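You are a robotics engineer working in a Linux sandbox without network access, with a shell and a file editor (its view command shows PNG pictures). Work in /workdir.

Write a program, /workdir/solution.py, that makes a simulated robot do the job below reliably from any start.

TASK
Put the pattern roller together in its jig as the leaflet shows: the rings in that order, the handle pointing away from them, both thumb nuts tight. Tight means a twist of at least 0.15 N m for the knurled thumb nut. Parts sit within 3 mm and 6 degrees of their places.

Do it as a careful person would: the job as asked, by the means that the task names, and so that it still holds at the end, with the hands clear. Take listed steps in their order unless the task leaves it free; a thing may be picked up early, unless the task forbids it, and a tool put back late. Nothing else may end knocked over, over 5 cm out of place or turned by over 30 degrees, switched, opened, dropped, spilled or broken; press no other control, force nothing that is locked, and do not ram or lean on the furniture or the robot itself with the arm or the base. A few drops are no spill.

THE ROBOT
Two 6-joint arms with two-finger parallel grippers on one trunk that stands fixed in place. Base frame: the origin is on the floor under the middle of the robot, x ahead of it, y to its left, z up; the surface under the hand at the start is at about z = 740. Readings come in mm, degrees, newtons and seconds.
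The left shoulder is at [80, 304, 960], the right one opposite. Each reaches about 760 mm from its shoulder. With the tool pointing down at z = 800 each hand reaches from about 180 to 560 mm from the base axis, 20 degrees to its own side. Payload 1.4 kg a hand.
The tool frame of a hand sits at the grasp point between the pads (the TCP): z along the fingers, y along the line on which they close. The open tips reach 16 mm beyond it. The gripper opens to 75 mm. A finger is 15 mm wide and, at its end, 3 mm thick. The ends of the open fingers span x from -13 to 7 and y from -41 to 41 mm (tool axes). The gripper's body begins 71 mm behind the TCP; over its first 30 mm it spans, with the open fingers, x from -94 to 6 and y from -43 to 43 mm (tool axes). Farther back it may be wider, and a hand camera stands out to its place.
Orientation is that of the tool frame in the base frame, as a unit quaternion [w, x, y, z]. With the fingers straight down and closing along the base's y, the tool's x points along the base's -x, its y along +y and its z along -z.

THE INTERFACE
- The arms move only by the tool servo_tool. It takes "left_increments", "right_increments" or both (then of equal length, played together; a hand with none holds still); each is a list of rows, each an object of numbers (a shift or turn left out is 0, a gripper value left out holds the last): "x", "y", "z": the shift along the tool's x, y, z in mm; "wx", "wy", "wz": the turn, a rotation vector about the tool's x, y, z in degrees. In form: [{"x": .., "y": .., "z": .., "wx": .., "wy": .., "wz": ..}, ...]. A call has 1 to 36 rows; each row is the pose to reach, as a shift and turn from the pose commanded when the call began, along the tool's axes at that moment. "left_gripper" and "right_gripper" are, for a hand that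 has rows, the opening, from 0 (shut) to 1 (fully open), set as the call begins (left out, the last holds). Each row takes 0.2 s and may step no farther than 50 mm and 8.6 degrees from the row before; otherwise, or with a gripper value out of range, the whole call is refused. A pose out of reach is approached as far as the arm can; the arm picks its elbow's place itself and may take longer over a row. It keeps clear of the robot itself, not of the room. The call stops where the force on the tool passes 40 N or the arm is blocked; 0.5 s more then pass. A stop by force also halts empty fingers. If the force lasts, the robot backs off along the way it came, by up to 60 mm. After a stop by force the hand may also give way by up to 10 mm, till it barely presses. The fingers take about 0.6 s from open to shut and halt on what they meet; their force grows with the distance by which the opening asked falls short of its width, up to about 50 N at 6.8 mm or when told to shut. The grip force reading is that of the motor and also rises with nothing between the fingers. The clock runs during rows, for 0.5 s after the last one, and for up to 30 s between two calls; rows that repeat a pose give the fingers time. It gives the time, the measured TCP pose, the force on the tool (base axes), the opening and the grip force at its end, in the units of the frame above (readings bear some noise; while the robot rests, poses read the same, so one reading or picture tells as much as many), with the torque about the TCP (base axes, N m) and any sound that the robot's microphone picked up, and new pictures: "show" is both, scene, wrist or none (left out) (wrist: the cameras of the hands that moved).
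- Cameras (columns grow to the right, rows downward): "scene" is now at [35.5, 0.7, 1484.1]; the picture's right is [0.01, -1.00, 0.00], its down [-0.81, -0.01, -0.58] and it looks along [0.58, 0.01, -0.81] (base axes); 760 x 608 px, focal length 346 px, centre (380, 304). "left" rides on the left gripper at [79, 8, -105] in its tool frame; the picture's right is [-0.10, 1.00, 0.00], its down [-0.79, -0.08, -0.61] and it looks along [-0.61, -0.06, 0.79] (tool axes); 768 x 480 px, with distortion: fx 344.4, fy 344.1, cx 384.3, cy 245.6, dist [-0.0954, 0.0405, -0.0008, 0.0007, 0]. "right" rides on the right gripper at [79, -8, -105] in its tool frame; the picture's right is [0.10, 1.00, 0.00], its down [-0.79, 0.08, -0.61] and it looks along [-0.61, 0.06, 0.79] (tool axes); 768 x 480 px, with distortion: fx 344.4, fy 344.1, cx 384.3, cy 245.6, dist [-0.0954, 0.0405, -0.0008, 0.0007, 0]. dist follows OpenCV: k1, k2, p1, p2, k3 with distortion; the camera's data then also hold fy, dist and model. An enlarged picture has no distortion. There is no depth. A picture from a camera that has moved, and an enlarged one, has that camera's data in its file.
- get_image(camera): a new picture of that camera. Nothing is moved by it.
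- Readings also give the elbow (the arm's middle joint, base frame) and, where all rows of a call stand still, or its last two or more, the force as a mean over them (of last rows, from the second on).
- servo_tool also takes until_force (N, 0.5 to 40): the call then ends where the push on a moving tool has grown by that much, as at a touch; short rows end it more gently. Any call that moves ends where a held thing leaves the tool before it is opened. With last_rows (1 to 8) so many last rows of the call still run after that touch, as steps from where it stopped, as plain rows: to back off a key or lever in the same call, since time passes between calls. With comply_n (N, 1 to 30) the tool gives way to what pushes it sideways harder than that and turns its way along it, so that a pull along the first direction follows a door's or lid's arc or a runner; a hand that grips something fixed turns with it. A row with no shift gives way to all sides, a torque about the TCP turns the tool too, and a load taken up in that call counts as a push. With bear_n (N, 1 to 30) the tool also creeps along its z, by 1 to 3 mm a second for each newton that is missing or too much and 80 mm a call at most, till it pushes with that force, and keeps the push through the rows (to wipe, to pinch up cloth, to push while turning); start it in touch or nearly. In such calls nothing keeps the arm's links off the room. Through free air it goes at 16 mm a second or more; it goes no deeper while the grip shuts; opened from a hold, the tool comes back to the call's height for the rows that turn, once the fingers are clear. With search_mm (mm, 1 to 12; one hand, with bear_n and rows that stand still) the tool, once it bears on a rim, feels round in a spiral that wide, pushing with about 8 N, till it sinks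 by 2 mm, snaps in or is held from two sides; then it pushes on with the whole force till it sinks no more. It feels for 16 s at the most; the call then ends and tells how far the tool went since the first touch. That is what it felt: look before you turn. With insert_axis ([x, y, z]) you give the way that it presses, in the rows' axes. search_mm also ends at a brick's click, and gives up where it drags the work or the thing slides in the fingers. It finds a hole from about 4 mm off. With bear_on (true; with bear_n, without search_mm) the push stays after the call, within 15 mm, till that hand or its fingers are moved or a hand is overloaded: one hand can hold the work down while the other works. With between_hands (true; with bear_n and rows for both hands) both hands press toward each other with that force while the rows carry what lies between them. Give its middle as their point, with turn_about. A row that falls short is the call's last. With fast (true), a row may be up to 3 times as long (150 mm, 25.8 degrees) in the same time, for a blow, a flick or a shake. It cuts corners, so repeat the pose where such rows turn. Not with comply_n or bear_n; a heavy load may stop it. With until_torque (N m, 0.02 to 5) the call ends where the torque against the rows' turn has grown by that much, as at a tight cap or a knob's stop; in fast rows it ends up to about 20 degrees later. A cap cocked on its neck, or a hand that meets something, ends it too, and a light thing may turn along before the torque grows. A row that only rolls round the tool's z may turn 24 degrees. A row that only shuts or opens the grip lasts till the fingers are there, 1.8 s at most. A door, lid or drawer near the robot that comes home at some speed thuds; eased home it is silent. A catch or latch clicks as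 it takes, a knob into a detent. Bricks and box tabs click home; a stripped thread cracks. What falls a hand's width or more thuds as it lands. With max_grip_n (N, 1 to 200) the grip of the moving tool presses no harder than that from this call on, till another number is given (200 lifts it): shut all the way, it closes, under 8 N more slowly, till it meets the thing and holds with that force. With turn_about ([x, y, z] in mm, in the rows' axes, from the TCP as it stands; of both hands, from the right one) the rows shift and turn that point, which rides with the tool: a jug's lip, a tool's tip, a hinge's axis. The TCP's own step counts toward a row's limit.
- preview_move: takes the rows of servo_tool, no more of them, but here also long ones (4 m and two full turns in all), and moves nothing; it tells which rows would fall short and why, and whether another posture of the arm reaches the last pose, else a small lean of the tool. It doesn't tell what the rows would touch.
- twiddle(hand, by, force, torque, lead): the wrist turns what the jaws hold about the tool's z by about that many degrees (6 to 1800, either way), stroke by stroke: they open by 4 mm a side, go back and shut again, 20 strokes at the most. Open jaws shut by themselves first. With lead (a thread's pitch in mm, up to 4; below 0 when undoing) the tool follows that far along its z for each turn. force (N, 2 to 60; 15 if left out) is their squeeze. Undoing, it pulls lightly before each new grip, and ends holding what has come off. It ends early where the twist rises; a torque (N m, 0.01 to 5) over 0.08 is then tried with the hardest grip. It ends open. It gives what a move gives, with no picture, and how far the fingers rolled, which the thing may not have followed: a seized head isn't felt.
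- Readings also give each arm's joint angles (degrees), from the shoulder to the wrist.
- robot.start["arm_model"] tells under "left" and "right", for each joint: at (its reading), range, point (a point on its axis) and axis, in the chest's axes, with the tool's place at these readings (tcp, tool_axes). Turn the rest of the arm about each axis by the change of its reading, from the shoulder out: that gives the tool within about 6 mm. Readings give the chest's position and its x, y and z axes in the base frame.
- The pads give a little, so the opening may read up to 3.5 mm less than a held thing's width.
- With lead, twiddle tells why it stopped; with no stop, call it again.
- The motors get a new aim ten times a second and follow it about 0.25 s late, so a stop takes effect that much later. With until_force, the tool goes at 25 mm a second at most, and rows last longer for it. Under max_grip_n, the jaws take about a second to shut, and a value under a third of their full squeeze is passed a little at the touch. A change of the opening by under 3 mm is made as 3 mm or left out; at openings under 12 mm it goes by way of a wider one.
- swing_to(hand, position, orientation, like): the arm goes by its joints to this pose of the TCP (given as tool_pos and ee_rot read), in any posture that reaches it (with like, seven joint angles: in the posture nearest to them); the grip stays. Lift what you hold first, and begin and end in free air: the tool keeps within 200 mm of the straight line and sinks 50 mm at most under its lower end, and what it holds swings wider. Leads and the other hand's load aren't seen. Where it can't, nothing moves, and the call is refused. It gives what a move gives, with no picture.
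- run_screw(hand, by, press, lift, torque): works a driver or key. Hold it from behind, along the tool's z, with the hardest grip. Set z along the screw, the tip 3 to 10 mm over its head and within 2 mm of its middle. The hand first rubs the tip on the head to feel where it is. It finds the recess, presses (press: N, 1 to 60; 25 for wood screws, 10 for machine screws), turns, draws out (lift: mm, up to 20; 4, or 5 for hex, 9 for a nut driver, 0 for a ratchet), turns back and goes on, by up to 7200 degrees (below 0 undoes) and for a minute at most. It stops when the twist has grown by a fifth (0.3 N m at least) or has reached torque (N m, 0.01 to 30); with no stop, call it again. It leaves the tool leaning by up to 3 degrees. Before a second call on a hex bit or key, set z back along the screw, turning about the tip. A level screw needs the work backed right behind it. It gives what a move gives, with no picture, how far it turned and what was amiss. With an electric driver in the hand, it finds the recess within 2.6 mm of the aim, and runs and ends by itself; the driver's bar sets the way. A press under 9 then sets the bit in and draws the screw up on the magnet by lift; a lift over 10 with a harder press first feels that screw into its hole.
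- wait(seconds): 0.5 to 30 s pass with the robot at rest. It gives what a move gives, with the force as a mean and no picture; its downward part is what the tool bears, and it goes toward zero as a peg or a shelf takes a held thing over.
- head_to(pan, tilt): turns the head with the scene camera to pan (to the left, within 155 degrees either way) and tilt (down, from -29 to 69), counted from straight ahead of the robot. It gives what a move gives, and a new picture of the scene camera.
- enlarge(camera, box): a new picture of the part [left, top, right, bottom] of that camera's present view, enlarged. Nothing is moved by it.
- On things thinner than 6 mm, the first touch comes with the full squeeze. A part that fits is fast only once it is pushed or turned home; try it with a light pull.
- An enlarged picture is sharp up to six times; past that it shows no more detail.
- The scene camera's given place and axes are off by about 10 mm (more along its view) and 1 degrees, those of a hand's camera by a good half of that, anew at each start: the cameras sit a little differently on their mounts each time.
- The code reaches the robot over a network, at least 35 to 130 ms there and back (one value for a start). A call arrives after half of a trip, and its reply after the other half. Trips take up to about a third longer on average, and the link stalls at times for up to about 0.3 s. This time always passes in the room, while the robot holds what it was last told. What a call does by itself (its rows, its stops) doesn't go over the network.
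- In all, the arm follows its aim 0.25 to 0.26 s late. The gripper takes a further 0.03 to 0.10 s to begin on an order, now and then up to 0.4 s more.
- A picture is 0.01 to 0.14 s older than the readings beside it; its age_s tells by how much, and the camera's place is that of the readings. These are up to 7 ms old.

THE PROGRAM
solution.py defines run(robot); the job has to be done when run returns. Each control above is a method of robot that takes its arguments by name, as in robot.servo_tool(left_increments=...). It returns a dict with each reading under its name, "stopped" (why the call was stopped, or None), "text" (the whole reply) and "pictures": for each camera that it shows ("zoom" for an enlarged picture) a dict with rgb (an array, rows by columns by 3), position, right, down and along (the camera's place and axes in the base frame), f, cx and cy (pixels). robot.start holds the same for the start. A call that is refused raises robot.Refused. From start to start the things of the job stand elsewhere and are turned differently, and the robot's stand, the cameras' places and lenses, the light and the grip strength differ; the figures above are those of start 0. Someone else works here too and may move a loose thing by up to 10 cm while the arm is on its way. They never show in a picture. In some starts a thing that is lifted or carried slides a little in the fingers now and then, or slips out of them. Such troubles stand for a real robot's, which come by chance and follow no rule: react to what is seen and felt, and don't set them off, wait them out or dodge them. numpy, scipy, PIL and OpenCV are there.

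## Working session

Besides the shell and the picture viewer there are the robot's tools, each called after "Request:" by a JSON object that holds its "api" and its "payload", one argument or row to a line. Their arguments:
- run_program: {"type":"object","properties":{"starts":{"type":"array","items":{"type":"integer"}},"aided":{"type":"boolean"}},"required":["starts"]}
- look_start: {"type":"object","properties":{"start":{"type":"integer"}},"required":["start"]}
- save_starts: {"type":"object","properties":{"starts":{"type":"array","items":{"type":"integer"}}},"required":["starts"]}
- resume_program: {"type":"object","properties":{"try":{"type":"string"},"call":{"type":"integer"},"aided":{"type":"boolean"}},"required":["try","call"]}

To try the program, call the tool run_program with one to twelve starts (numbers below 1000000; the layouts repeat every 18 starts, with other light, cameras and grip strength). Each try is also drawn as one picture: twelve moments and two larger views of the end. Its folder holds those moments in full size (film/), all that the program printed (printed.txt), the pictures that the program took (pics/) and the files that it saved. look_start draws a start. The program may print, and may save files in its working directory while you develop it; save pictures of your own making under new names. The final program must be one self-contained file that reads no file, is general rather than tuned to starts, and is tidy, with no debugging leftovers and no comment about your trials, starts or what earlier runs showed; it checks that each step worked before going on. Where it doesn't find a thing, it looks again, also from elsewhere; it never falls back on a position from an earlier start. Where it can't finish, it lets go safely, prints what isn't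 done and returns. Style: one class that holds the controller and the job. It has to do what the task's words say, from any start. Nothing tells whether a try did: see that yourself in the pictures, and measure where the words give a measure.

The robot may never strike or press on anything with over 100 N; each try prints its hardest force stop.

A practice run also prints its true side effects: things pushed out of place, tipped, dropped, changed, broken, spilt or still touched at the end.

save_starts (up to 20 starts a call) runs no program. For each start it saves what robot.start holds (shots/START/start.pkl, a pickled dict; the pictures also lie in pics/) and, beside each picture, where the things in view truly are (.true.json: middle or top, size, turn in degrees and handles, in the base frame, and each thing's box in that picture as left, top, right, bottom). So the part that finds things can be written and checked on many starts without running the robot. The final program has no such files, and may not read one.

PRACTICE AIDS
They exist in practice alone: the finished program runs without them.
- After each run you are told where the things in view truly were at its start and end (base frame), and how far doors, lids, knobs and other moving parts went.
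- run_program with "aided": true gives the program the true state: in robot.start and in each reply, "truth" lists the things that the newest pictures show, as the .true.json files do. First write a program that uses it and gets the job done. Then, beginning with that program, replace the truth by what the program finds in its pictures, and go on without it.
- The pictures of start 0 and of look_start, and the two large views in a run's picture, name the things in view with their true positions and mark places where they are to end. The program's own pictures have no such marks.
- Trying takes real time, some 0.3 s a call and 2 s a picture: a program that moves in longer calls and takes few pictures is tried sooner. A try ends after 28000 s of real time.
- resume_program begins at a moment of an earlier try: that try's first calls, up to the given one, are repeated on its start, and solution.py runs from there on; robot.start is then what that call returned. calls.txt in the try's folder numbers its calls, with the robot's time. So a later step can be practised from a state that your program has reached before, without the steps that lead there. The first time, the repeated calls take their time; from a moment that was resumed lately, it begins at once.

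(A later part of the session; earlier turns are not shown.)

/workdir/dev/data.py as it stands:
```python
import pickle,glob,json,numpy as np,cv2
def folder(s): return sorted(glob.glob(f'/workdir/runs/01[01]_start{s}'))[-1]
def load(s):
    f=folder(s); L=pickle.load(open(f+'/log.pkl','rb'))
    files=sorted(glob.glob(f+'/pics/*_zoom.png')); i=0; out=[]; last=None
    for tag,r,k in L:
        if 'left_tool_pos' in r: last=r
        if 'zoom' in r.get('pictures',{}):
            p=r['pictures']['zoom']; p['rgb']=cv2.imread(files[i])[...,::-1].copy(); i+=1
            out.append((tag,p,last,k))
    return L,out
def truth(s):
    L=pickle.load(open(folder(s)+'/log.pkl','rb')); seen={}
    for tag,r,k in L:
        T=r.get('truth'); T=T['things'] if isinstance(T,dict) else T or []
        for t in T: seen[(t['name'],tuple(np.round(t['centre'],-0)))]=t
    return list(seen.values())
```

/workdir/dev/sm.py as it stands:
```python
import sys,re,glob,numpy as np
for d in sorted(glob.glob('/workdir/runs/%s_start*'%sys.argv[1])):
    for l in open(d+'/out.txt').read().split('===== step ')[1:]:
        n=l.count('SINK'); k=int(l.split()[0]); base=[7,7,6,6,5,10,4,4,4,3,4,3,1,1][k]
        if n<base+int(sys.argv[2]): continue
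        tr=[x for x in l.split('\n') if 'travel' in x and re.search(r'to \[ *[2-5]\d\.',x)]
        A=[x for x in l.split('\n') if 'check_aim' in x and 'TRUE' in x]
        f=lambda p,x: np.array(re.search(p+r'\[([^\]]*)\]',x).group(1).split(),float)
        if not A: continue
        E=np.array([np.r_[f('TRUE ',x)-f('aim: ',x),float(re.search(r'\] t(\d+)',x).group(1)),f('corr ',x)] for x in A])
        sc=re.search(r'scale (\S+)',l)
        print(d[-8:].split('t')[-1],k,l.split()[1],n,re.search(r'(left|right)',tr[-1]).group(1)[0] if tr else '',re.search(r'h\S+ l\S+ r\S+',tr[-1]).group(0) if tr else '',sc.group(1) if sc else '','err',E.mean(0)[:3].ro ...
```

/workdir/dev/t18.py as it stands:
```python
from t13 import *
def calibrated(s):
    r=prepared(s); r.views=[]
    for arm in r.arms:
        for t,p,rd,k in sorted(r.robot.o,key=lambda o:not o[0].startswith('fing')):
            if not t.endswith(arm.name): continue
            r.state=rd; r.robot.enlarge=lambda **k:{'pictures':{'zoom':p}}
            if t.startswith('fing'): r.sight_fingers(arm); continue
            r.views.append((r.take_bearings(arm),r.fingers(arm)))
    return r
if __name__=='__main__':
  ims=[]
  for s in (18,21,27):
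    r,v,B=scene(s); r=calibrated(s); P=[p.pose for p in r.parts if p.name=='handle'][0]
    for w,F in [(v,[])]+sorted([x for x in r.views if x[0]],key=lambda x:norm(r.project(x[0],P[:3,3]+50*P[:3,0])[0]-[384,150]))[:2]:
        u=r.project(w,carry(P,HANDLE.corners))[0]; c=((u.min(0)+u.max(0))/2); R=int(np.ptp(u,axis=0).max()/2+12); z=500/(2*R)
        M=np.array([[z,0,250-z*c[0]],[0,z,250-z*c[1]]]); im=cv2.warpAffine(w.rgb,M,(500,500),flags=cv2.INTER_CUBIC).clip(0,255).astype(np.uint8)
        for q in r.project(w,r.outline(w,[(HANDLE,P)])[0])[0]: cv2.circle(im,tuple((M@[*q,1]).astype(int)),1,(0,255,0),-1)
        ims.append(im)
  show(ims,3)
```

```bash
cd /workdir && cat src/f_arm.py src/d_scene.py src/z_debug.py dev/few.py dev/ed.py dev/rs.py
```

```text
    # ---------------------------------------------------------------- the arms and their errors

    @staticmethod
    def links(side, angles):
        """The frames of an arm's six joints in the base frame; side is 1 for the right arm, -1 for the left."""
        frames, signed = [EYE], (angles - (0, 0, 0, 0, 90, 0)) * (side, 1, 1, 1, side, side)
        for k, offset in enumerate([(60, -300 * side, 960), *LINKS]):
            frames.append(frames[-1] @ shift(offset) @ turn(AXES[k], signed[..., k]))
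        return frames[1:]

    @staticmethod
    def solve(side, tool):
        """The joint angles that put the tool at a pose in the base frame."""
        wrist = tool[..., :3, 3] - tool[..., :3, :3] @ TOOL - (60, -300 * side, 960)
        heading = np.degrees(np.arctan2(wrist[..., 1], wrist[..., 0]))
        local = turn(2, -heading) @ tool
        pitch = np.arctan2(local[..., 0, 2], local[..., 2, 2]) % (2 * np.pi)
        out = norm(wrist[..., :2], axis=-1) - LINKS[0][0] - LINKS[3][2] * np.sin(pitch)
        up = wrist[..., 2] - LINKS[3][2] * np.cos(pitch)
        upper, lower = norm(LINKS[1]), norm(LINKS[2])
        bend = np.arccos(np.clip((out ** 2 + up ** 2 - upper ** 2 - lower ** 2) / (2 * upper * lower), -1, 1))
        shoulder = np.arctan2(out, up) - np.arctan2(lower * np.sin(bend), upper + lower * np.cos(bend))
        elbow = bend - np.arctan2(LINKS[2][0], LINKS[2][2])
        return np.degrees(np.stack([side * np.radians(heading), shoulder, elbow, pitch - shoulder - elbow,
                                    np.pi / 2 - side * np.arcsin(local[..., 1, 2].clip(-1, 1)),
                                    side * np.arctan2(local[..., 1, 0], local[..., 1, 1])], -1))

    def loads(self, side, angles):
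        """The torque of the arm's weight at each joint, in N m."""
        frames = self.links(side, angles)
        weights = [(k, kg * 9.81e-3, frames[k][..., :3, :] @ (*middle, 1)) for k, kg, middle in MASSES]
        moments = [sum(np.cross(UP, place - frame[..., :3, 3]) * weight for k, weight, place in weights if k >= joint)
                   for joint, frame in enumerate(frames)]
        torques = [(moment * frame[..., :3, axis]).sum(-1) for moment, frame, axis in zip(moments, frames, AXES)]
        return np.stack(torques, -1) * (side, 1, 1, 1, side, side)

    def stand(self, errors):
        return nudge(errors[12:18]) @ self.base

    @staticmethod
    def faded(frames, errors):
        """The shift that the hand has lost by the arm's stretch."""
        shoulder, elbow, wrist = (frame[..., :3, 3] for frame in frames[1:4])
        turning = abs((wrist - shoulder) @ errors[24:]) / (norm(np.cross(elbow - shoulder, wrist - elbow), axis=-1) + 1)
        return errors[24:] * (1 - FADING_TURN / np.maximum(turning, FADING_TURN))[..., None]

    def forward(self, arm, angles, errors=None, loads=None):
        """Where the tool truly is, in the world, at these joint readings."""
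        errors = arm.errors if errors is None else errors
        bent = angles + errors[:6] + errors[6:12] * (self.loads(arm.side, angles) if loads is None else loads)
        frames = self.links(arm.side, bent)
        return self.stand(errors) @ shift(-self.faded(frames, errors)) @ frames[-1] @ shift(TOOL)

    def backward(self, arm, tool):
        """The joint readings at which the tool is at a pose in the world."""
        tool = inv(arm.bias @ self.stand(arm.errors)) @ tool
        bent = self.solve(arm.side, tool)
        for _ in range(5):
            faded = self.faded(self.links(arm.side, bent), arm.errors)
            if not faded.any():
                break
            bent = self.solve(arm.side, shift(faded) @ tool)
        bent = bent - arm.errors[:6]
        return bent - arm.errors[6:12] * self.loads(arm.side, bent)

    def reading(self, arm):
        pose = shift(self.state[arm.name + '_tool_pos'])
        pose[:3, :3] = Rotation.from_quat(np.roll(self.state[arm.name + '_ee_rot'], -1)).as_matrix()
        return pose

    def motors(self, arm):
        return self.solve(arm.side, self.reading(arm))

    def angles(self, arm):
        return self.motors(arm) + (arm.play, 0, 0, 0, 0, 0)

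    def tool(self, arm):
        return arm.bias @ self.forward(arm, self.angles(arm))

    @staticmethod
    def mount(arm):
        return moved(arm.mount, arm.errors[18:24])

    def new_arm(self, name, side):
        arm = Record(name=name, side=side, errors=USUAL_ERRORS.copy(), bias=EYE, sights=[], fingers=None, held=None,
                     play=0., scatter=np.zeros(6), doubt=1.)
        arm.mount = inv(self.reading(arm)) @ self.as_view(self.robot.start['pictures'][name]).pose
        arm.size = np.array(self.robot.start['pictures'][name]['rgb'].shape[1::-1])
        arm.lens = self.as_view(self.robot.start['pictures'][name])
        return arm

    def calibrate(self, arm):
        """Fits the joints' offsets and sag, the arm's stand and the camera's mount to all that was sighted."""
        angles, cameras, weights = (np.array(column) for column in zip(*arm.sights))
        loads = self.loads(arm.side, angles)

        def misses(errors):
            mount = moved(arm.mount, errors[18:24])
            miss = np.einsum('nij,nj->ni', weights, gap(cameras, self.forward(arm, angles, errors, loads) @ mount))
            return np.r_[(miss / (1 + (miss / 3) ** 2) ** .25).ravel(), arm.fingers[1] @ gap(arm.fingers[0], mount),
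                         (errors - USUAL_ERRORS) / ERROR_SPREAD]

        guesses, miss = [arm.errors], gap(cameras[-1], self.forward(arm, angles[-1]) @ self.mount(arm))[:3]
        if angles[-1, 2] < 60 and norm(miss) > 2.5:
            guesses.append(np.r_[arm.errors[:24], miss + 10 * unit(miss)])
        arm.errors = min((least_squares(misses, guess, method='lm') for guess in guesses), key=lambda fit: fit.cost).x

    @staticmethod
    def whitener(information, floor):
        """The matrix that turns a pose's miss into standard deviations, for a model good to the floor."""
        return np.linalg.cholesky(inv(inv(information + 1e-6 * np.eye(6)) + np.diag(np.square(floor)))).T

    # ---------------------------------------------------------------- the hand cameras

    def fingers(self, arm, forms=FINGERS):
        half = self.state[arm.name + '_gripper_width'] / 2
        return [(form, self.tool(arm) @ shift(0, side * half, 0)) for side, form in forms.items()]

    def hand_view(self, arm, points=None):
        """A picture without distortion from the hand: all of its view, or the part that holds the points."""
        arm.lens.pose = self.tool(arm) @ self.mount(arm)
        middle, half = arm.size / 2, arm.size / 2
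        if points is not None:
            pixels = self.project(arm.lens, points)[0].clip(0, arm.size)
            half = half * np.clip(((np.ptp(pixels, axis=0) + 24) / arm.size).max(), 1 / 5, 1)
            middle = np.clip((pixels.min(0) + pixels.max(0)) / 2, half, arm.size - half)
        box = [int(edge) for edge in (*(middle - half), *(middle + half))]
        return self.as_view(self.robot.enlarge(camera=arm.name, box=box)['pictures']['zoom'], arm.lens.pose)

    def sight_fingers(self, arm):
        """Measures the camera's place on the hand from the outline of the open fingers. Tells whether it could."""
        tool, lines = self.tool(arm), self.fingers(arm, FINGER_LINES)
        view = self.hand_view(arm, carry(tool, np.array([(-20, -62, 0), (20, 62, 30), (-20, 0, -30)])))
        camera, tries = view.pose, []
        for back in range(-16, 17, 2):
            view.pose = camera @ shift(0, 0, back)
            score, slide = self.seek(view, lines, 16)
            tries.append((score, inv(slide) @ view.pose))
        view.pose = max(tries, key=lambda found: found[0])[1]
        motion, share, information = self.fit([view], lines, view.pose[:3, 3], (8, 8, 8, .5, .5, .5),
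                                              reaches=(12, 8, 5, 3, 2, 2))
        if share > .6:
            axes = np.kron(np.eye(2), tool[:3, :3])
            arm.fingers = inv(motion @ tool) @ view.pose, self.whitener(information, [.1] * 3 + [.02] * 3) @ axes
            arm.errors[18:24] = gap(arm.mount, arm.fingers[0])
        return share > .6

    def take_bearings(self, arm):
        """Measures the hand's place against all that is known, and learns from it. Tells whether it could."""
        arm.bias = EYE
        view, screens = self.hand_view(arm), self.fingers(arm) + self.carried(arm)
        handle = next((part for part in self.seated if part.name == 'handle'), None)
        things, screens = self.world(handle), screens + self.placed([handle] if handle else [])
        slack = max(2, 12 / (1 + len(arm.sights))) * np.array([1, 1, 1, .3, .3, .3])
        slack[:3] += np.interp(self.angles(arm)[2], (35, 55), (4, 0))
        believed, best = view.pose, (0.,)
        for widening in (0, 1, 2) if arm.sights else (1, 1, 1.5):
            view.pose = believed
            if widening:
                view.pose = inv(self.align(view, things, widening * slack, screens)) @ believed
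            motion, share, information = self.fit([view], things, view.pose[:3, 3], slack, screens, (8, 6, 4, 3, 2, 2))
            if share > best[0] + .03:
                best = share, inv(motion) @ view.pose, information
            if share > .82:
                break
        if best[0] < .68:
            return False
        arm.sights.append((self.angles(arm), best[1], self.whitener(best[2], [.5] * 3 + [.12] * 3)))
        self.calibrate(arm)
        arm.bias = best[1] @ inv(self.tool(arm) @ self.mount(arm))
        return True

    @staticmethod
    def placed(parts, without=None):
        return [(KINDS[part.name].form, part.pose) for part in parts if part is not without]

    def world(self, without=None):
        """The shapes and poses of all that stands still, the board first."""
        return self.fixed() + self.placed(self.seated + self.parts, without)

    def carried(self, arm):
        return [(KINDS[arm.held.name].form, self.tool(arm) @ arm.held.pose)] if arm.held else []
    # ---------------------------------------------------------------- the scene camera

    @staticmethod
    def as_view(picture, pose=None, gain=1.):
        if pose is None:
            pose = shift(picture['position'])
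            axes = np.array([picture['right'], picture['down'], picture['along']]).T
            pose[:3, :3] = Rotation.from_matrix(axes).as_matrix()
        return Record(rgb=(picture['rgb'] * gain).astype(np.float32), pose=pose, f=picture['f'],
                      centre=np.array([picture['cx'], picture['cy']]) - .5, cache={})

    def mosaic(self, whole, corners):
        """The part of the scene camera's view that holds the corners, stitched from enlarged pictures."""
        size = np.array(whole.rgb.shape[1::-1])
        tile, pixels = size // 4, self.project(whole, corners)[0].clip(0, size)
        count = np.ceil(np.ptp(pixels, axis=0) / tile).astype(int)
        first = np.clip((pixels.min(0) + pixels.max(0) - count * tile) / 2, 0, size - count * tile).astype(int)
        rows = []
        for row in range(count[1]):
            rows.append([])
            for column in range(count[0]):
                left, top = map(int, first + tile * (column, row))
                box = [left, top, left + int(tile[0]), top + int(tile[1])]
                piece = self.as_view(self.robot.enlarge(camera='scene', box=box)['pictures']['zoom'])
                small = cv2.resize(piece.rgb, tuple(map(int, tile)), interpolation=cv2.INTER_AREA)
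                plain = whole.rgb[box[1]:box[3], box[0]:box[2]]
                fair = (np.maximum(small, plain) < 245) & (small > 15)
                rows[-1].append(piece.rgb * np.median(plain[fair] / small[fair]))
                if not row and not column:
                    view = piece
        view.rgb, view.pose = np.vstack([np.hstack(row) for row in rows]), whole.pose
        return view

    def find_board(self, view):
        """The board's pose in the frame of the view, or None. It is the large oblong less red than the table."""
        x, y = np.mgrid[100:850:5, -700:700:5]
        pixels = self.project(view, np.dstack([x, y, np.full(x.shape, BOARD_HEIGHT)]))[0]
        soft = cv2.GaussianBlur(view.rgb, (0, 0), 1.5) + 5
        redness = np.log(soft[..., 0] / soft[..., 1])
        plan = self.sample(redness, pixels).clip(*np.percentile(redness, (3, 90)))
        inner, outer = cv2.blur(plan, (152, 60)), cv2.blur(plan, (164, 72))
        spot = np.unravel_index((outer - inner).argmax(), plan.shape)
        border = (outer[spot] * 164 * 72 - inner[spot] * 152 * 60) / (164 * 72 - 152 * 60)
        mask = cv2.GaussianBlur((redness < (border + inner[spot]) / 2) * np.float32(200), (0, 0), 3)
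        stencil = Record(**{**vars(view), 'rgb': np.dstack([mask] * 3)})
        pose = shift(x[spot], y[spot], BOARD_HEIGHT)
        slack = (30, 30, 30, 2, 2, 5)
        pose = self.fit([stencil], [(BOARD_TOP, pose)], pose[:3, 3], slack, reaches=(60, 40, 20, 10, 5))[0] @ pose
        motion, share, _ = self.fit([view], self.fixed(pose), pose[:3, 3], slack, reaches=(4, 3, 2, 2))
        return motion @ pose if share > .35 else None

    @staticmethod
    def fixed(board=EYE):
        return [(BOARD, board), (FITTINGS, board), (FRAME, board @ JIG)]

    def white_gain(self, view):
        """The gains that turn the board's top into a set grey."""
        x, y = np.mgrid[-140:141:10, -370:371:10]
        pixels, distance = self.project(view, np.dstack([x, y, 0 * x]))
        shown = (distance > 0) & (pixels > 0).all(-1) & (pixels < view.rgb.shape[1::-1]).all(-1)
        return 128 / np.median(self.sample(view.rgb, pixels)[shown], axis=0)

    def find_leaflet(self, view):
        """A shape around the leaflet, which leans behind the board and is paler than the table."""
        x, y = np.mgrid[158:330:2, -400:400:2]
        plan = np.log(self.sample(view.rgb, self.project(view, np.dstack([x, y, np.full(x.shape, TABLE)]))[0]) + 8)
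        pale = cv2.morphologyEx(np.uint8(plan[..., 0] - plan[..., 2] < .13), cv2.MORPH_CLOSE, np.ones((7, 7)))
        _, labels = cv2.connectedComponents(cv2.morphologyEx(pale, cv2.MORPH_OPEN, np.ones((15, 15))))
        sheet = (labels > 0) & (labels == np.bincount(labels[-1], labels[-1] > 0).argmax())
        foot = np.vstack([np.c_[x[sheet] - 4, y[sheet]], (330, -300), (330, 300), (440, -300), (440, 300)])
        foot = np.c_[foot[ConvexHull(foot).vertices], np.full(len(ConvexHull(foot).vertices), TABLE)]
        return shape([np.vstack([foot, foot + (110, 0, 257)])], step=500)


# ================= development only =================
import os, pickle, time, traceback, base64, zlib
np.set_printoptions(precision=1, suppress=True, linewidth=220)
OUT = open('out.txt', 'w')
T0 = time.time()
DBG = Record(view=None, n=0, fits=[], truth=None, seeks=[])
def LOG(*a):
    print(*a, file=OUT, flush=True)
def desc(T):
    return '%s h%.0f l%.0f r%.0f' % (T[:3, 3], np.degrees(np.arctan2(-T[0, 1], T[1, 1])), np.degrees(np.arcsin(-T[2, 0].clip(-1, 1))), np.degrees(np.arcsin(T[2, 1].clip(-1, 1))))
def pdesc(T):
    return '%s ax%s yaw%.1f' % (T[:3, 3], np.degrees(np.arcsin(T[:2, 2].clip(-1, 1))) * np.sign(T[2, 2]), np.degrees(np.arctan2(T[1, 0], T[0, 0])))
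def snap(self, tag, things, screens=()):
    v = DBG.view; DBG.n += 1
    im = np.clip(v.rgb, 0, 255).astype(np.uint8).copy()
    try:
        for u in self.project(v, self.outline(v, things, screens)[0])[0]: cv2.circle(im, tuple((u * 16).astype(int)), 14, (0, 255, 0), -1, cv2.LINE_AA, 4)
    except Exception: pass
    cv2.putText(im, '%d %s' % (DBG.n, tag), (5, 25), 0, .8, (255, 255, 255), 2)
    cv2.imwrite('d%03d.jpg' % DBG.n, im[..., ::-1], [1, 80])
    return '#%d' % DBG.n
def true_of(name, near):
    T = DBG.truth
    if not T: return ''
    T = T['things'] if isinstance(T, dict) else T
    for t in T:
        if 'board' in t['name']: DBG.board = np.array([*t['centre'][:2], 752])
    c = [t for t in T if name.split()[0] in t['name']]
    if not c or not hasattr(DBG, 'board'): return ''
    t = min(c, key=lambda t: norm(t['centre'] - DBG.board - near))
    return 'TRUE %s t%s y%s' % (t['centre'] - DBG.board - JIG[:3, 3] * (near[2] > 60), t.get('tilt'), t.get('yaw'))
def wrap(name, after=None, before=None):
    inner = getattr(Roller, name)
    def outer(self, *a, **k):
        if before: before(self, *a, **k)
        mark = len(DBG.fits)
        try:
            r = inner(self, *a, **k)
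        except RuntimeError as e:
            LOG('%6.1f !! %s: %s' % (self.state['time_s'], name, e), np.array(DBG.fits[mark:][-4:]) * 100)
            if name in ('inspect', 'check_hold'): LOG('    ', snap(self, 'FAILED ' + name, self.placed(self.parts) + self.carried(a[0]), self.fingers(a[0])))
            raise
        if after:
            m = after(self, r, *a, **k)
            if m: LOG('%6.1f %s:' % (self.state['time_s'], name), m, (np.array(DBG.fits[mark:][-3:]) * 100).round().astype(int) if DBG.fits[mark:] else '')
        return r
    setattr(Roller, name, outer)
def keep(self, r, *a, **k): DBG.view = r
wrap('hand_view', keep); wrap('scene_view', keep)
wrap('fit', lambda self, r, *a, **k: DBG.fits.append(r[1]))
wrap('seek', lambda self, r, *a, **k: DBG.seeks.append(r[0]))
wrap('survey', lambda self, r, *a: snap(self, 'survey', self.world()) + ' ' + '; '.join('%s %s' % (p.name, p.pose[:3, 3].round()) for p in self.parts))
def bearings_before(self, arm, *a): DBG.tool = self.tool(arm)
wrap('take_bearings', lambda self, r, arm: '%s %s off %s bias %s q3 %.0f v %s' % (arm.name, r, gap(DBG.tool, self.tool(arm)), gap(inv(arm.bias) @ self.tool(arm), self.tool(arm))[:3], self.angles(arm)[2], arm.errors[24:].round()) + ('' if r else snap(self, 'bearings', self.world())), bearings_before)
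wrap('sight_fingers', lambda self, r, arm: str(arm.errors[18:24]))
def inspect_before(self, arm, part): DBG.pose = part.pose
wrap('inspect', lambda self, r, arm, part: '%s %s moved %s %s %s' % (part.name, pdesc(part.pose), gap(DBG.pose, part.pose), snap(self, 'inspect', [(KINDS[part.name].form, part.pose)], self.fingers(arm)), true_of(part.name, part.pose[:3, 3])), inspect_before)
def hold_before(self, arm, view=None): DBG.hold = arm.held.pose
wrap('check_hold', lambda self, r, arm, view=None: None if view else '%s slid %s w %.1f F %s %s %s' % ('SINK ' + pdesc(inv(JIG) @ self.tool(arm) @ arm.held.pose) if DBG.pushing else '', gap(DBG.hold, arm.held.pose)[[0, 1, 2, 4]], self.width(arm), np.array(self.state[arm.name + '_wrist_force']).round(), snap(self, 'hold', self.carried(arm), self.fingers(arm)), true_of(arm.held.name, (self.tool(arm) @ arm.held.pose)[:3, 3])), hold_before)
wrap('check_aim', lambda self, r, arm, anchor: '%s corr %s slid %s F %s %s %s' % (pdesc(inv(JIG) @ self.tool(arm) @ arm.held.pose), gap(anchor @ inv(arm.bias) @ self.tool(arm), self.tool(arm))[:3], gap(DBG.hold, arm.held.pose)[[0, 1, 2, 4]], np.array(self.state[arm.name + '_wrist_force']).round(), snap(self, 'aim', [(FRAME, JIG)] + self.placed(self.seated) + self.carried(arm), self.fingers(arm)), true_of(arm.held.name, (self.tool(arm) @ arm.held.pose)[:3, 3])), bearings_before)
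def rod_before(self, *a): DBG.seeks.clear()
wrap('find_on_rod', lambda self, r, view, step, screens: '%s score %.2f at seat %.2f median %.2f %s %s' % (None if r is None else (r[2, 3] - step.pose[2, 3]), max(DBG.seeks), DBG.seeks[0], np.median(DBG.seeks), snap(self, 'rod', [(KINDS[step.name].form, step.pose if r is None else r)], screens), true_of(step.name, (step.pose)[:3, 3])), rod_before)
wrap('pick', lambda self, r, plan: str(r), lambda self, plan: LOG('       plan %s %s q%.2f open %s %s %s' % (plan.part.name, plan.arm.name, plan.quality, plan.opening, desc(plan.part.pose @ plan.grasp), '' if plan.spot is None else 'to ' + pdesc(plan.spot))))
wrap('release', None, lambda self, arm, opening: LOG('       release at', desc(self.tool(arm)), pdesc(self.tool(arm) @ arm.held.pose) if arm.held else ''))
def follow_before(self, arm, path, pace, *a, **k):
    DBG.pushing = k.get('pushing')
    if np.ndim(pace): LOG('       travel %s to %s pace %s' % (arm.name, desc(arm.bias @ self.forward(arm, path[-1])), np.percentile(pace, (0, 25, 50)).round()))
wrap('follow', None, follow_before)
wrap('reach', lambda self, r, arm, tool, *a: 'miss %s' % gap(self.tool(arm), tool) if self.miss(arm, tool) > (a[0] if a else 1) + .3 else None)
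wrap('servo', lambda self, r, arm, *a, **k: ' '.join(x for x in self.state if 'reach' in x))
wrap('sight_nut', lambda self, r, *a: 'height %.2f' % r)
wrap('plan_strokes', lambda self, r, *a: 'q%.2f %s lean %s %s' % (r.quality, r.arm.name, r.lean, r.headings[[0, -1]]) if r.quality else 'none')
wrap('stroke', lambda self, r, plan, part, *a, **k: '%s %s | %s | %s' % (a, r, DBG.stroke, true_of('frame', JIG[:3, 3] + 70 * UP)))
def stroke_after(self, r, arm, path, *a, **k):
    if a and np.ndim(a[0]) == 0 and a[0] == 20: DBG.stroke = 'at %s T %s F %s w %.1f %s %s' % (desc(inv(JIG) @ self.tool(arm) @ shift(-.5, 0, 10)), (np.array(self.state[arm.name + '_ft_torque']) * 100).round(), np.array(self.state[arm.name + '_wrist_force']).round(), self.width(arm), self.state['stopped'], true_of('frame', JIG[:3, 3] + 70 * UP))
wrap('follow', stroke_after)
wrap('gauge_squash', lambda self, r, arm, before: 'scale %.3f' % np.linalg.det(arm.held.squash))
wrap('allowed', lambda self, r, *a: None if r else 'NO')
wrap('go_to', lambda self, r, *a: None if r else 'NO')
wrap('thread'); wrap('fetch'); wrap('lay_down'); wrap('screw')
def checkpoint(self, step):
    LOG('===== step', step.index, step.name, 'time %.1f real %.0f' % (self.state['time_s'], time.time() - T0), true_of('frame', JIG[:3, 3] + 70 * UP))
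    arms = [{k: v for k, v in vars(a).items() if k != 'lens'} | {'lens': Record(f=a.lens.f, centre=a.lens.centre)} for a in self.arms]
    if not os.path.exists('state%02d.pkl' % step.index): pickle.dump(dict(base=self.base, parts=self.parts, seated=len(self.seated), arms=arms, leaflet=DBG.leaflet, time=self.state['time_s']), open('state%02d.pkl' % step.index, 'wb'))
wrap('install', None, checkpoint)
def keep_leaflet(self, r, *a): DBG.leaflet = r
wrap('find_leaflet', keep_leaflet)
class Spy:
    def __init__(self, robot): self.robot = robot
    def __getattr__(self, name):
        f = getattr(self.robot, name)
        if name in ('start', 'Refused'): return f
        def call(**k):
            r = f(**k)
            for line in r.get('text', '').split('\n'):
                if 'sound' in line or 'heard' in line: LOG('       SOUND', line)
            if r.get('truth'): DBG.truth = r['truth']
            return r
        return call
RESUME = None
def resume(robot):
    s = pickle.loads(zlib.decompress(base64.b64decode(RESUME)))
    self = Roller.__new__(Roller)
    self.robot, self.state, self.dice, self.shunned = robot, robot.start, np.random.default_rng(0), []
    self.base, self.parts, self.seated, self.arms = s['base'], s['parts'], [Record(name=t.name, pose=t.pose) for t in STEPS[:s['seated']]], [Record(**a) for a in s['arms']]
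    for a in self.arms: a.errors = np.r_[a.errors, 0, 0, 0][:27]; vars(a).setdefault('play', 0.); vars(a).setdefault('scatter', np.zeros(6)); vars(a).setdefault('doubt', 1.)
    DBG.leaflet = s['leaflet']; self.map_room(s['leaflet'])
    if 'left_tool_pos' not in self.state: self.state = robot.wait(seconds=.5)
    return self
def run(robot):
    try:
        if RESUME:
            self = resume(Spy(robot))
            print(self.assemble())
            for arm in self.arms: self.park(arm)
        else:
            Roller(Spy(robot)).build()
    except Exception:
        LOG(traceback.format_exc()); print('CRASH', traceback.format_exc().splitlines()[-1])
    LOG('real %.0f' % (time.time() - T0))
class Enough(Exception): pass
_screw, _stroke = Roller.screw, Roller.stroke
def few_stroke(self, *a, **k):
    DBG.strokes += 1
    if DBG.strokes > 2: raise Enough
    return _stroke(self, *a, **k)
def few_screw(self, part, step):
    if len(self.seated) == 14: return
    DBG.strokes = 0
    try: _screw(self, part, step)
    except Enough:
        arm = min(self.arms, key=lambda arm: norm(self.tool(arm)[:3, 3] - part.pose[:3, 3]))
        self.glide(arm, self.tool(arm) @ shift(0, 0, -25))
Roller.screw, Roller.stroke = few_screw, few_stroke
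def sub(f,a,b):
    f='/workdir/src/'+f+'.py'; s=open(f).read(); assert s.count(a)==1,(f,s.count(a),a); open(f,'w').write(s.replace(a,b))
from lab import *
import pickle,json
def state(run,step):
    s=pickle.load(open('/workdir/runs/%s/state%02d.pkl'%(run,step),'rb'))
    r=Roller.__new__(Roller); r.dice,r.shunned=np.random.default_rng(0),[]
    r.base,r.parts,r.seated,r.arms=s['base'],s['parts'],STEPS[:s['seated']],[Record(**a) for a in s['arms']]
    r.map_room(s['leaflet']); r.leaflet=s['leaflet']; return r
def picture(r,arm,path):
    j=json.load(open(path+'.json')); j['rgb']=cv2.imread(path+'.png')[...,::-1].copy()
    v=r.as_view(j); T=v.pose@inv(arm.mount); q=r.solve(arm.side,T)
    v.pose=r.forward(arm,q)@r.mount(arm); return v,q
```

```bash
cd /workdir/dev && cat sb.py && python sb.py 026 && python sm.py 026 3
```

```text
import sys,re,glob,numpy as np
np.set_printoptions(precision=2,suppress=True,linewidth=200)
f=lambda p,x: np.array(re.search(p+r'\[([^\]]*)\]',x).group(1).split(),float)
R=[];S=[]
for d in sorted(sum((glob.glob('/workdir/runs/%s_start*'%a) for a in sys.argv[1:]),[])):
    for l in open(d+'/out.txt').read().split('===== step ')[1:]:
        k=int(l.split()[0]); kind=['bush','sleeve','ring','ring','ring','handle','ring','ring','ring','bush','sleeve','plate','nut','nut'][k]
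        y0={'sleeve':-25,'handle':-25,'plate':0}.get(kind,25 if k!=13 else -25); half={'bush':4.05,'sleeve':22.2,'ring':8.05,'handle':12,'plate':4,'nut':7}[kind]
        h=None; last=None; E=[]
        for x in l.split('\n'):
            if 'travel' in x: h,le=map(float,re.search(r' h(\S+) l(\S+)',x).groups())
            if h is None: continue
            a=np.radians(h); M=np.array([[np.cos(a),np.sin(a),0],[-np.sin(a),np.cos(a),0],[0,0,1]])
            if 'check_aim' in x and '!!' not in x:
                last=f('aim: ',x)
                if 'TRUE' in x: E.append(M@(f('TRUE ',x)-last)); hl=h,le
            if 'SINK' in x and last is not None:
                p=f('SINK ',x); rim=141.8 if last[2]-half>135 else 120.8
                S.append((kind,rim,*(M@(last-(0,y0,0)))[:2],*(M@(p-last))[:2],p[2]-half<rim-2.2)); last=None
        if E: R.append((kind,k,*np.mean(E,0),*hl))
for kind in ('bush','sleeve','ring','plate','nut'):
    E=np.array([r[1:] for r in R if r[0]==kind])
    if len(E): print(kind,len(E),'true-believed along/across/z',E[:,1:4].mean(0),E[:,1:4].std(0))
    if kind=='ring':
        for k in (2,3,4,6,7,8): print('  ',k,E[E[:,0]==k,1],E[E[:,0]==k,1:4].mean(0))
for kind in ('bush','sleeve','ring','handle','plate','nut'):
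  for rim in (141.8,120.8):
    A=np.array([s[2:] for s in S if s[0]==kind and s[1]==rim],float)
    if len(A): ok=A[:,4]>0; print(kind,rim,ok.sum(),'of',len(A),'ok at',A[ok,:4].mean(0),A[ok,:4].std(0),'failed at',A[~ok,:4].mean(0) if (~ok).any() else '')
bush 14 true-believed along/across/z [ 0.03  0.15 -0.21] [0.27 0.19 0.45]
sleeve 14 true-believed along/across/z [-0.37 -0.05 -0.34] [0.43 0.29 0.52]
ring 52 true-believed along/across/z [-0.35  0.18  0.1 ] [0.55 0.37 0.48]
   2 [-0.15 -1.95 -0.92 -0.2  -0.07 -0.09 -0.85 -0.58 -0.47 -0.09] [-0.54  0.07  0.15]
   3 [-0.88 -0.32 -0.5  -0.06  0.03  0.4  -0.7  -0.22 -0.39] [-0.29  0.16  0.09]
   4 [ 0.18  0.44 -1.63  0.3  -0.56 -0.6  -0.6  -0.36 -0.22] [-0.34  0.32  0.26]
   6 [-0.6  -0.54  0.47 -0.02 -0.31  0.22 -1.47  0.34] [-0.24  0.19  0.04]
   7 [-0.87  0.48 -0.38 -0.03 -1.07 -0.88  0.42 -0.86  0.16] [-0.34  0.08  0.03]
   8 [-1.47  0.02 -0.02 -0.3   0.13 -0.88  0.1 ] [-0.35  0.29  0.01]
plate 5 true-believed along/across/z [ 0.04  0.08 -0.25] [0.62 0.29 0.22]
nut 10 true-believed along/across/z [-0.25  0.13  0.54] [0.56 0.4  0.36]
bush 141.8 17 of 17 ok at [ 0.3   0.01 -0.52 -0.03] [0.28 0.34 0.71 0.57] failed at 
bush 120.8 14 of 20 ok at [ 0.08  0.29 -0.1  -0.39] [0.45 0.41 0.76 0.57] failed at [-0.15 -0.16  1.21  0.32]
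sleeve 141.8 17 of 19 ok at [ 0.14 -0.02 -0.46  0.08] [0.64 0.38 0.78 0.7 ] failed at [ 0.16 -0.81 -0.05  0.93]
sleeve 120.8 18 of 26 ok at [ 0.16 -0.02 -0.29 -0.07] [0.5  0.41 0.9  0.6 ] failed at [-0.13 -0.01  1.17  0.1 ]
ring 141.8 52 of 52 ok at [ 0.06  0.06 -0.27 -0.35] [0.43 0.39 0.59 0.72] failed at 
ring 120.8 51 of 175 ok at [ 0.11 -0.03  0.07 -0.04] [0.58 0.39 0.62 0.61] failed at [-0.03  0.03  0.36  0.18]
handle 141.8 8 of 8 ok at [ 0.05 -0.06 -0.03  0.28] [0.39 0.37 0.51 0.38] failed at 
handle 120.8 8 of 9 ok at [ 0.13  0.05 -0.44 -0.16] [0.36 0.37 0.73 0.47] failed at [0.2 0.3 0.6 0.4]
plate 141.8 6 of 8 ok at [-0.02  0.1   0.1   0.09] [0.57 0.43 1.32 0.84] failed at [ 0.09 -0.3   0.45 -0.1 ]
nut 141.8 10 of 13 ok at [ 0.12 -0.02  0.02  0.  ] [0.47 0.37 0.69 0.76] failed at [ 0.01  0.14  0.29 -0.47]
0 3 yellow 15 l h-80 l25 r0 0.966 err [-0.   0.9  0.7] tilt 0.0 corr [0.2 1.2 0.1] [0.2 0.4 0.2] q3 75
0 7 teal 11 l h-60 l20 r0 0.966 err [-0.1  0.9  0.6] tilt 0.1 corr [ 0.8  1.  -0.6] [0.3 0.4 0.4] q3 77
0 8 yellow 14 l h-80 l30 r0 0.960 err [0.2 1.5 0. ] tilt 0.1 corr [ 0.   0.8 -0.4] [0.1 0.6 0.4] q3 88
0 10 sleeve 19 r h20 l40 r0  err [ 0.6  0.  -1.6] tilt 3.2 corr [-0.2 -0.6  1.2] [0.5 0.3 0.5] q3 56
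0 11 plate 6 r h90 l56 r0  err [ 0.3 -0.9 -0.1] tilt 0.2 corr [ 0.6 -0.2  0.1] [0.9 0.2 0.6] q3 70
1 2 teal 14 l h-42 l35 r-0 0.964 err [-0.1  2.   0.2] tilt 0.1 corr [ 1.   0.6 -0.2] [0.3 0.4 0.6] q3 99
1 2 teal 10 l h-80 l34 r0 0.964 err [0.2 1.  0.2] tilt 0.2 corr [0.2 0.4 0.1] [0.1 0.2 0.2] q3 57
1 7 teal 14 l h80 l-38 r-7 0.988 err [1.4 0.2 0.7] tilt 6.9 corr [-0.1  1.7 -0.2] [0.7 0.4 0.4] q3 60
2 9 bush 8 l h-100 l40 r0  err [0.2 0.3 0.2] tilt 0.1 corr [1.4 0.8 0.2] [0.5 0.2 0.3] q3 64
4 0 bush 13 l h-80 l30 r0  err [-0.   0.5  0.2] tilt 0.0 corr [0.6 1.2 0.5] [0.3 0.4 0.2] q3 62
4 2 teal 17 l h-80 l30 r0 0.967 err [-0.   0.9  0.5] tilt 0.0 corr [0.6 1.1 0.5] [0.2 0.4 0.3] q3 63
4 4 pink 10 l h-60 l20 r-0 0.967 err [-0.1  0.6  0.9] tilt 0.0 corr [0.7 1.1 0.2] [0.4 0.4 0.6] q3 54
7 2 teal 10 l h-80 l35 r-0 0.965 err [0.1 0.6 0.2] tilt 0.5 corr [0.4 0.2 0.7] [0.2 0.1 0.3] q3 51
7 3 yellow 10 l h-60 l30 r0 0.969 err [-0.3  0.6  0.3] tilt 0.0 corr [ 0.3  0.6 -0.2] [0.2 0.2 0.8] q3 53
7 4 pink 16 l h-60 l30 r-0 0.969 err [-0.2  0.6  0.5] tilt 0.0 corr [0.3 0.2 0.7] [0.3 0.2 0.4] q3 51
8 2 teal 11 l h-80 l25 r0 0.970 err [0.2 0.5 0.1] tilt 0.0 corr [ 0.6  1.7 -0. ] [0.2 0.4 0.2] q3 77
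8 6 pink 11 l h-70 l40 r0 0.973 err [-0.2  1.5  0.3] tilt 0.1 corr [1.  0.4 0.1] [0.4 0.5 0.3] q3 89
8 10 sleeve 8 r h-10 l29 r-0  err [ 0.1  0.3 -0.9] tilt 0.0 corr [ 0.3 -0.7  0.4] [0.4 0.7 0.7] q3 51
9 4 pink 11 l h-50 l35 r-0 0.958 err [ 0.4  0.6 -0.2] tilt 0.1 corr [-0.1  1.7  0.8] [0.3 0.3 0.3] q3 62
9 7 teal 14 l h-20 l30 r-0 0.973 err [-0.7  0.6 -0.1] tilt 0.1 corr [0.3 1.6 0.9] [0.3 0.3 0.5] q3 116
```

```bash
cd /workdir && cp -r src src_v6 && cat dev/lab.py | head -30 && cat dev/t19.py && ls runs/026_start9/*.pkl runs/026_start14/*.pkl && grep -n "survey" runs/026_start9/out.txt | cut -c1-600 && grep -n "survey" runs/026_start14/out.txt | cut -c1-600; ls shots
```

```text
import sys,glob,importlib,time
sys.path.insert(0,'/workdir/dev')
import numpy as np,cv2
np.set_printoptions(precision=2,suppress=True,linewidth=200)
src=''.join(open(f).read() for f in sorted(glob.glob('/workdir/src/[a-y]_*.py')))
open('/workdir/dev/core.py','w').write(src)
from core import *
import data
def draw(r,view,things,screens=(),im=None,col=(0,255,0),z=1):
    if im is None: im=cv2.resize(np.clip(view.rgb,0,255).astype(np.uint8),None,fx=z,fy=z,interpolation=cv2.INTER_CUBIC)
    p,a,w=r.outline(view,things,screens)
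    for u in r.project(view,p)[0]: cv2.circle(im,tuple((((u+.5)*z-.5)*16).astype(int)),12,col,-1,cv2.LINE_AA,4)
    return im
def show(ims,cols=1,name='m'):
    h=max(i.shape[0] for i in ims);w=max(i.shape[1] for i in ims)
    W=np.zeros((h*((len(ims)+cols-1)//cols),w*cols,3),np.uint8)
    for k,i in enumerate(ims): W[k//cols*h:k//cols*h+i.shape[0],k%cols*w:k%cols*w+i.shape[1]]=i if i.ndim==3 else i[...,None]
    cv2.imwrite(f'/workdir/pics/{name}.png',W[...,::-1])
def campose(p):
    T=np.eye(4);U,_,V=np.linalg.svd(np.array([p['right'],p['down'],p['along']]).T);T[:3,:3]=U@V;T[:3,3]=p['position'];return T
def mkview(p,pose=None): return Record(rgb=p['rgb'].astype(np.float32),f=p['f'],centre=np.array([p['cx'],p['cy']]),pose=campose(p) if pose is None else pose,cache={})
def mosaic(tiles):
    c=np.array([[p['cx'],p['cy']] for p in tiles]);centre=c.max(0);o=(centre-c).round().astype(int)
    im=np.zeros((o[:,1].max()+608,o[:,0].max()+760,3),np.float32)
    for p,(x,y) in zip(tiles,o): im[y:y+608,x:x+760]=p['rgb']
    return Record(rgb=im,f=tiles[0]['f'],centre=centre,pose=campose(tiles[0]),cache={})
from t18 import *
from t17 import desc
def best_pick(r,part,maps): return max(q.max() for _,q,_ in r.pick_options(part,maps)[1])
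for s in map(int,sys.argv[1:]):
    r=calibrated(s); [setattr(a,"bias",EYE) for a in r.arms]; r.shunned=[]; r.map_room(r.leaflet); print('==',s,(inv(r.base)[:3,3]+[35,20,0]).round())
    for part in r.parts:
        last=[st for st in STEPS if st.name==part.name][-1]
        now=best_pick(r,part,r.relief(part)); later=best_pick(r,part,r.relief(part,STEPS[:last.index]))
        if later<.5 or now<.5:
            pl=r.plan_relay(part,last)
            print('  %-11s %s now %.2f later %.2f relay %.2f'%(part.name,part.pose[:3,3].round(),now,later,pl.quality),(pl.arm.name,desc(part.pose@pl.grasp),pl.spot[:3,3].round()) if pl.quality else '')
runs/026_start14/state00.pkl
runs/026_start14/state01.pkl
runs/026_start14/state02.pkl
runs/026_start14/state03.pkl
runs/026_start14/state04.pkl
runs/026_start14/state05.pkl
runs/026_start14/state06.pkl
runs/026_start14/state07.pkl
runs/026_start14/state08.pkl
runs/026_start9/state00.pkl
runs/026_start9/state01.pkl
runs/026_start9/state02.pkl
runs/026_start9/state03.pkl
runs/026_start9/state04.pkl
runs/026_start9/state05.pkl
runs/026_start9/state06.pkl
runs/026_start9/state07.pkl
runs/026_start9/state08.pkl
runs/026_start9/state09.pkl
3:   7.3 survey: #1 teal ring [-28. 366.   8.]; teal ring [-115.  361.    8.]; pink ring [ 84. 137.   8.]; pink ring [ 42. 207.   8.]; yellow ring [-96. 213.   8.]; yellow ring [-24.  79.   8.]; sleeve [ -97. -208.   22.]; sleeve [-106. -160.   22.]; plate [ -35. -200.    9.]; handle [-175. -138.    0.]; nut [  27. -137.    7.]; nut [ 128. -131.    7.]; bush [87.  7.  4.]; bush [ 24. 145.   4.] [ 0 98  0]
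290: 517.3 survey: #176 yellow ring [-24.  79.   8.]; sleeve [ -97. -208.   22.]; plate [ -35. -200.    9.]; nut [  27. -137.    7.]; teal ring [-96. 199.   8.] [49 47 46]
358: 656.4 survey: #208 sleeve [ -97. -208.   22.]; plate [ -35. -200.    9.]; nut [  27. -137.    7.]; nut [ 128. -131.    7.] [51 42 44]
366: 675.5 survey: #210 sleeve [ -97. -208.   22.]; plate [ -35. -200.    9.]; nut [  27. -137.    7.]; nut [ 128. -131.    7.] [60 46 70]
3:   7.1 survey: #1 teal ring [-28. 362.   8.]; teal ring [ 95. 313.   8.]; pink ring [ 83. 210.   8.]; pink ring [-148.  -21.    8.]; yellow ring [-144.   73.    8.]; yellow ring [-155.  220.    6.]; sleeve [-101. -272.   22.]; sleeve [ -85. -151.   22.]; plate [ -35. -200.    9.]; handle [  28. -150.   12.]; nut [-81. -19.   7.]; nut [-95. -72.   7.]; bush [91. 74.  4.]; bush [-59.  68.   4.] [95 91 56]
249: 449.3 survey: #118 yellow ring [-155.  220.    6.]; sleeve [-101. -272.   22.]; plate [ -35. -200.    9.]; nut [-81. -19.   7.]; nut [-95. -72.   7.]; bush [91. 74.  4.] [73  1 43]
254: 456.0 survey: #120 yellow ring [-155.  220.    6.]; sleeve [-101. -272.   22.]; plate [ -35. -200.    9.]; nut [-81. -19.   7.]; nut [-95. -72.   7.]; bush [91. 74.  4.] [69 71 40]
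0
1
10
11
12
13
14
15
16
17
2
3
4
5
6
7
8
9
```

Request:
{"api": "look_start", "payload": {
  "start": 9
}}

```text
time_s: 0.0
left_tool_pos: [304.6, 250.8, 997.4]
left_ee_rot: [-0.002, 0.001, 1.0, 0.002]
left_wrist_force: [-0.8, 1.2, 0.1]
left_ft_torque: [-0.01, 0.01, 0.03]
left_gripper_width: 75.0
left_grip_force: 0.0
left_joint angles: [9.8, 4.8, 0.0, 95.7, 79.8, 90.2, 9.7]
left_elbow: [101.0, 293.2, 1223.1]
right_tool_pos: [290.6, -414.1, 1017.7]
right_ee_rot: [-0.002, 0.001, 1.0, -0.003]
right_wrist_force: [0.8, -0.8, 0.1]
right_ft_torque: [0.02, -0.04, 0.01]
right_gripper_width: 75.0
right_grip_force: 0.1
right_joint angles: [-22.3, 6.0, 0.0, 89.7, 84.3, 90.5, -22.1]
right_elbow: [103.9, -317.9, 1223.0]
chest position: [0.0, -0.1, 960.0]
chest axes: [[1.0, 0.0, 0.0], [0.0, 1.0, 0.0], [0.0, 0.0, 1.0]]
head pan, tilt: [20.1, 61.0]
pictures: runs/027_start9/pics/000_scene.png, runs/027_start9/pics/000_right.png, runs/027_start9/pics/000_left.png
```

Request:
{"api": "look_start", "payload": {
  "start": 14
}}

```text
time_s: 0.0
left_tool_pos: [273.7, 285.2, 997.1]
left_ee_rot: [0.0, 0.001, 1.0, 0.002]
left_wrist_force: [-0.7, 1.5, -0.2]
left_ft_torque: [0.04, 0.01, -0.04]
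left_gripper_width: 74.9
left_grip_force: 0.1
left_joint angles: [3.4, -3.0, 0.0, 103.6, 79.4, 90.2, 3.3]
left_elbow: [66.1, 300.0, 1223.9]
right_tool_pos: [273.1, -16.1, 997.3]
right_ee_rot: [0.001, -0.002, 1.0, 0.005]
right_wrist_force: [-0.5, -0.6, -0.2]
right_ft_torque: [0.03, 0.03, 0.0]
right_gripper_width: 74.9
right_grip_force: 0.0
right_joint angles: [47.7, 25.0, 0.0, 70.0, 84.5, 89.7, 47.5]
right_elbow: [149.0, -203.1, 1198.8]
chest position: [0.2, 0.1, 960.2]
chest axes: [[1.0, 0.0004, 0.0], [-0.0004, 1.0, 0.0], [0.0, 0.0, 1.0]]
head pan, tilt: [10.1, 64.0]
pictures: runs/028_start14/pics/000_scene.png, runs/028_start14/pics/000_right.png, runs/028_start14/pics/000_left.png
```

View /workdir/runs/027_start9/pics/000_scene.png

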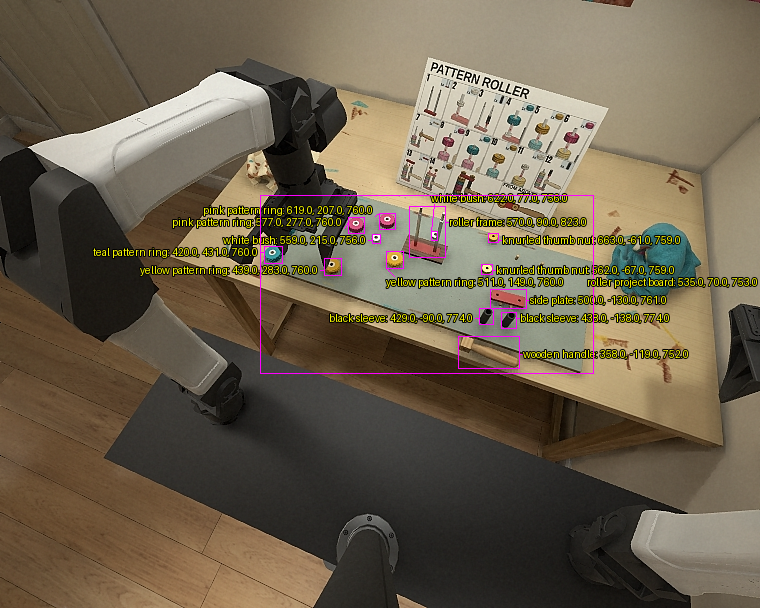

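```bash
cd /workdir && sed -n 1,45p runs/026_start9/out.txt | cut -c1-200 | grep -v "take_bearings\|travel" ; sed -n 345,375p runs/026_start9/out.txt | cut -c1-200
```

```text
   7.3 survey: #1 teal ring [-28. 366.   8.]; teal ring [-115.  361.    8.]; pink ring [ 84. 137.   8.]; pink ring [ 42. 207.   8.]; yellow ring [-96. 213.   8.]; yellow ring [-24.  79.   8.]; sleeve 
  28.3 sight_fingers: [ 0.4  2.1 -0.   0.2 -0.4 -0.1] [91]
  65.7 sight_fingers: [-12.3   2.1  11.9  -0.    0.2   0.1] [87]
  85.6 allowed: NO 
  85.6 allowed: NO 
  85.6 allowed: NO 
  85.6 allowed: NO 
  85.6 allowed: NO 
  85.6 allowed: NO 
===== step 0 bush time 97.5 real 157 
       plan bush left q0.88 open 37 [ 20.4 144.8  18.5] h-0 l30 r0 
 110.5 inspect: bush [ 23.9 144.9   4.1] ax[-0. -0.] yaw-0.3 moved [-0.   0.1 -0.  -0.   0.  -0. ] #2 TRUE [ 24. 145.   4.] t0 y131.0 [93]
 113.2 inspect: bush [ 23.6 144.8   4.1] ax[0. 0.] yaw-0.3 moved [-0.3 -0.1  0.  -0.   0.  -0. ] #3 TRUE [ 24. 145.   4.] t0 y131.0 [87]
 118.1 check_hold:  slid [ 1.4 -0.1  0.9 -0.1] w 21.1 F [ 2. -0. -1.] #4 TRUE [ 24. 146.  27.] t0 y131.0 [97]
 118.1 pick: True [93 87 97]
       travel left to [-307.9  390.2  267.2] h-2 l5 r1 pace [36. 36. 36.]
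       travel right to [ -30.9 -396.1  132.9] h110 l0 r-21 pace [36. 36. 36.]
 622.3 take_bearings: right True off [-2.6  0.1  0.6 -0.1  0.2 -0.4] bias [-0.6  0.5  0.3] q3 106 v [0. 0. 0.] [79 79 79]
       travel right to [-303.2 -518.2  268.9] h8 l-1 r1 pace [36. 36. 36.]
       travel left to [ 51.7 248.6 193.1] h-112 l-14 r34 pace [36. 36. 36.]
 634.3 take_bearings: left False off [0.9 0.9 0.1 0.1 0.2 0.2] bias [0. 0. 0.] q3 90 v [-19.  -2.  10.]#206 [50 50 50]
       travel left to [-307.2  389.6  269. ] h-2 l5 r1 pace [36. 36. 36.]
       travel right to [-171.  -100.6  154.9] h-59 l0 r31 pace [36. 36. 36.]
 646.1 take_bearings: right True off [-0.1 -0.3  0.   0.1 -0.2  0.2] bias [-0.3  0.3  0.1] q3 125 v [0. 0. 0.] [92]
 646.1 !! fetch: no hand can take it to its seat [53.7 81.5 81.7 79.4]
 646.1 !! install: no hand can take it to its seat [53.7 81.5 81.7 79.4]
       travel right to [-302.  -519.3  267.6] h8 l-1 r1 pace [36. 36. 36.]
 656.4 find_on_rod: None score 0.28 at seat 0.27 median 0.23 #207 TRUE [ 1. 24. 12.] t0 y122.0 
 656.4 survey: #208 sleeve [ -97. -208.   22.]; plate [ -35. -200.    9.]; nut [  27. -137.    7.]; nut [ 128. -131.    7.] [51 42 44]
===== step 9 bush time 656.4 real 1328 
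       travel right to [-108.7  -63.   112.5] h-54 l13 r28 pace [36. 36. 36.]
 666.1 take_bearings: right True off [ 0.7 -0.   0.7 -0.   0.  -0. ] bias [0.3 0.3 0.7] q3 106 v [0. 0. 0.] [86]
 666.1 !! fetch: no hand can take it to its seat [50.7 77.  81.1 70.7]
 666.1 !! install: no hand can take it to its seat [50.7 77.  81.1 70.7]
       travel right to [-301.7 -519.1  268.8] h8 l-1 r1 pace [36. 36. 36.]
 675.5 find_on_rod: None score 0.27 at seat 0.27 median 0.22 #209 TRUE [ 1. 24. 12.] t0 y122.0 
 675.5 survey: #210 sleeve [ -97. -208.   22.]; plate [ -35. -200.    9.]; nut [  27. -137.    7.]; nut [ 128. -131.    7.] [60 46 70]
===== step 9 bush time 675.5 real 1362 
       travel right to [-73.3 -39.3 146.3] h-67 l-21 r17 pace [36. 36. 36.]
 685.1 take_bearings: right True off [-0.5 -0.  -0.2  0.1 -0.1 -0. ] bias [-0.2  0.3  0.3] q3 80 v [0. 0. 0.] [92]
 685.1 !! fetch: no hand can take it to its seat [ 0.  28.5 50.5  0. ]
 685.1 !! install: no hand can take it to its seat [ 0.  28.5 50.5  0. ]
       travel right to [-302.8 -519.1  267.6] h8 l-1 r1 pace [36. 36. 36.]
real 1381
```

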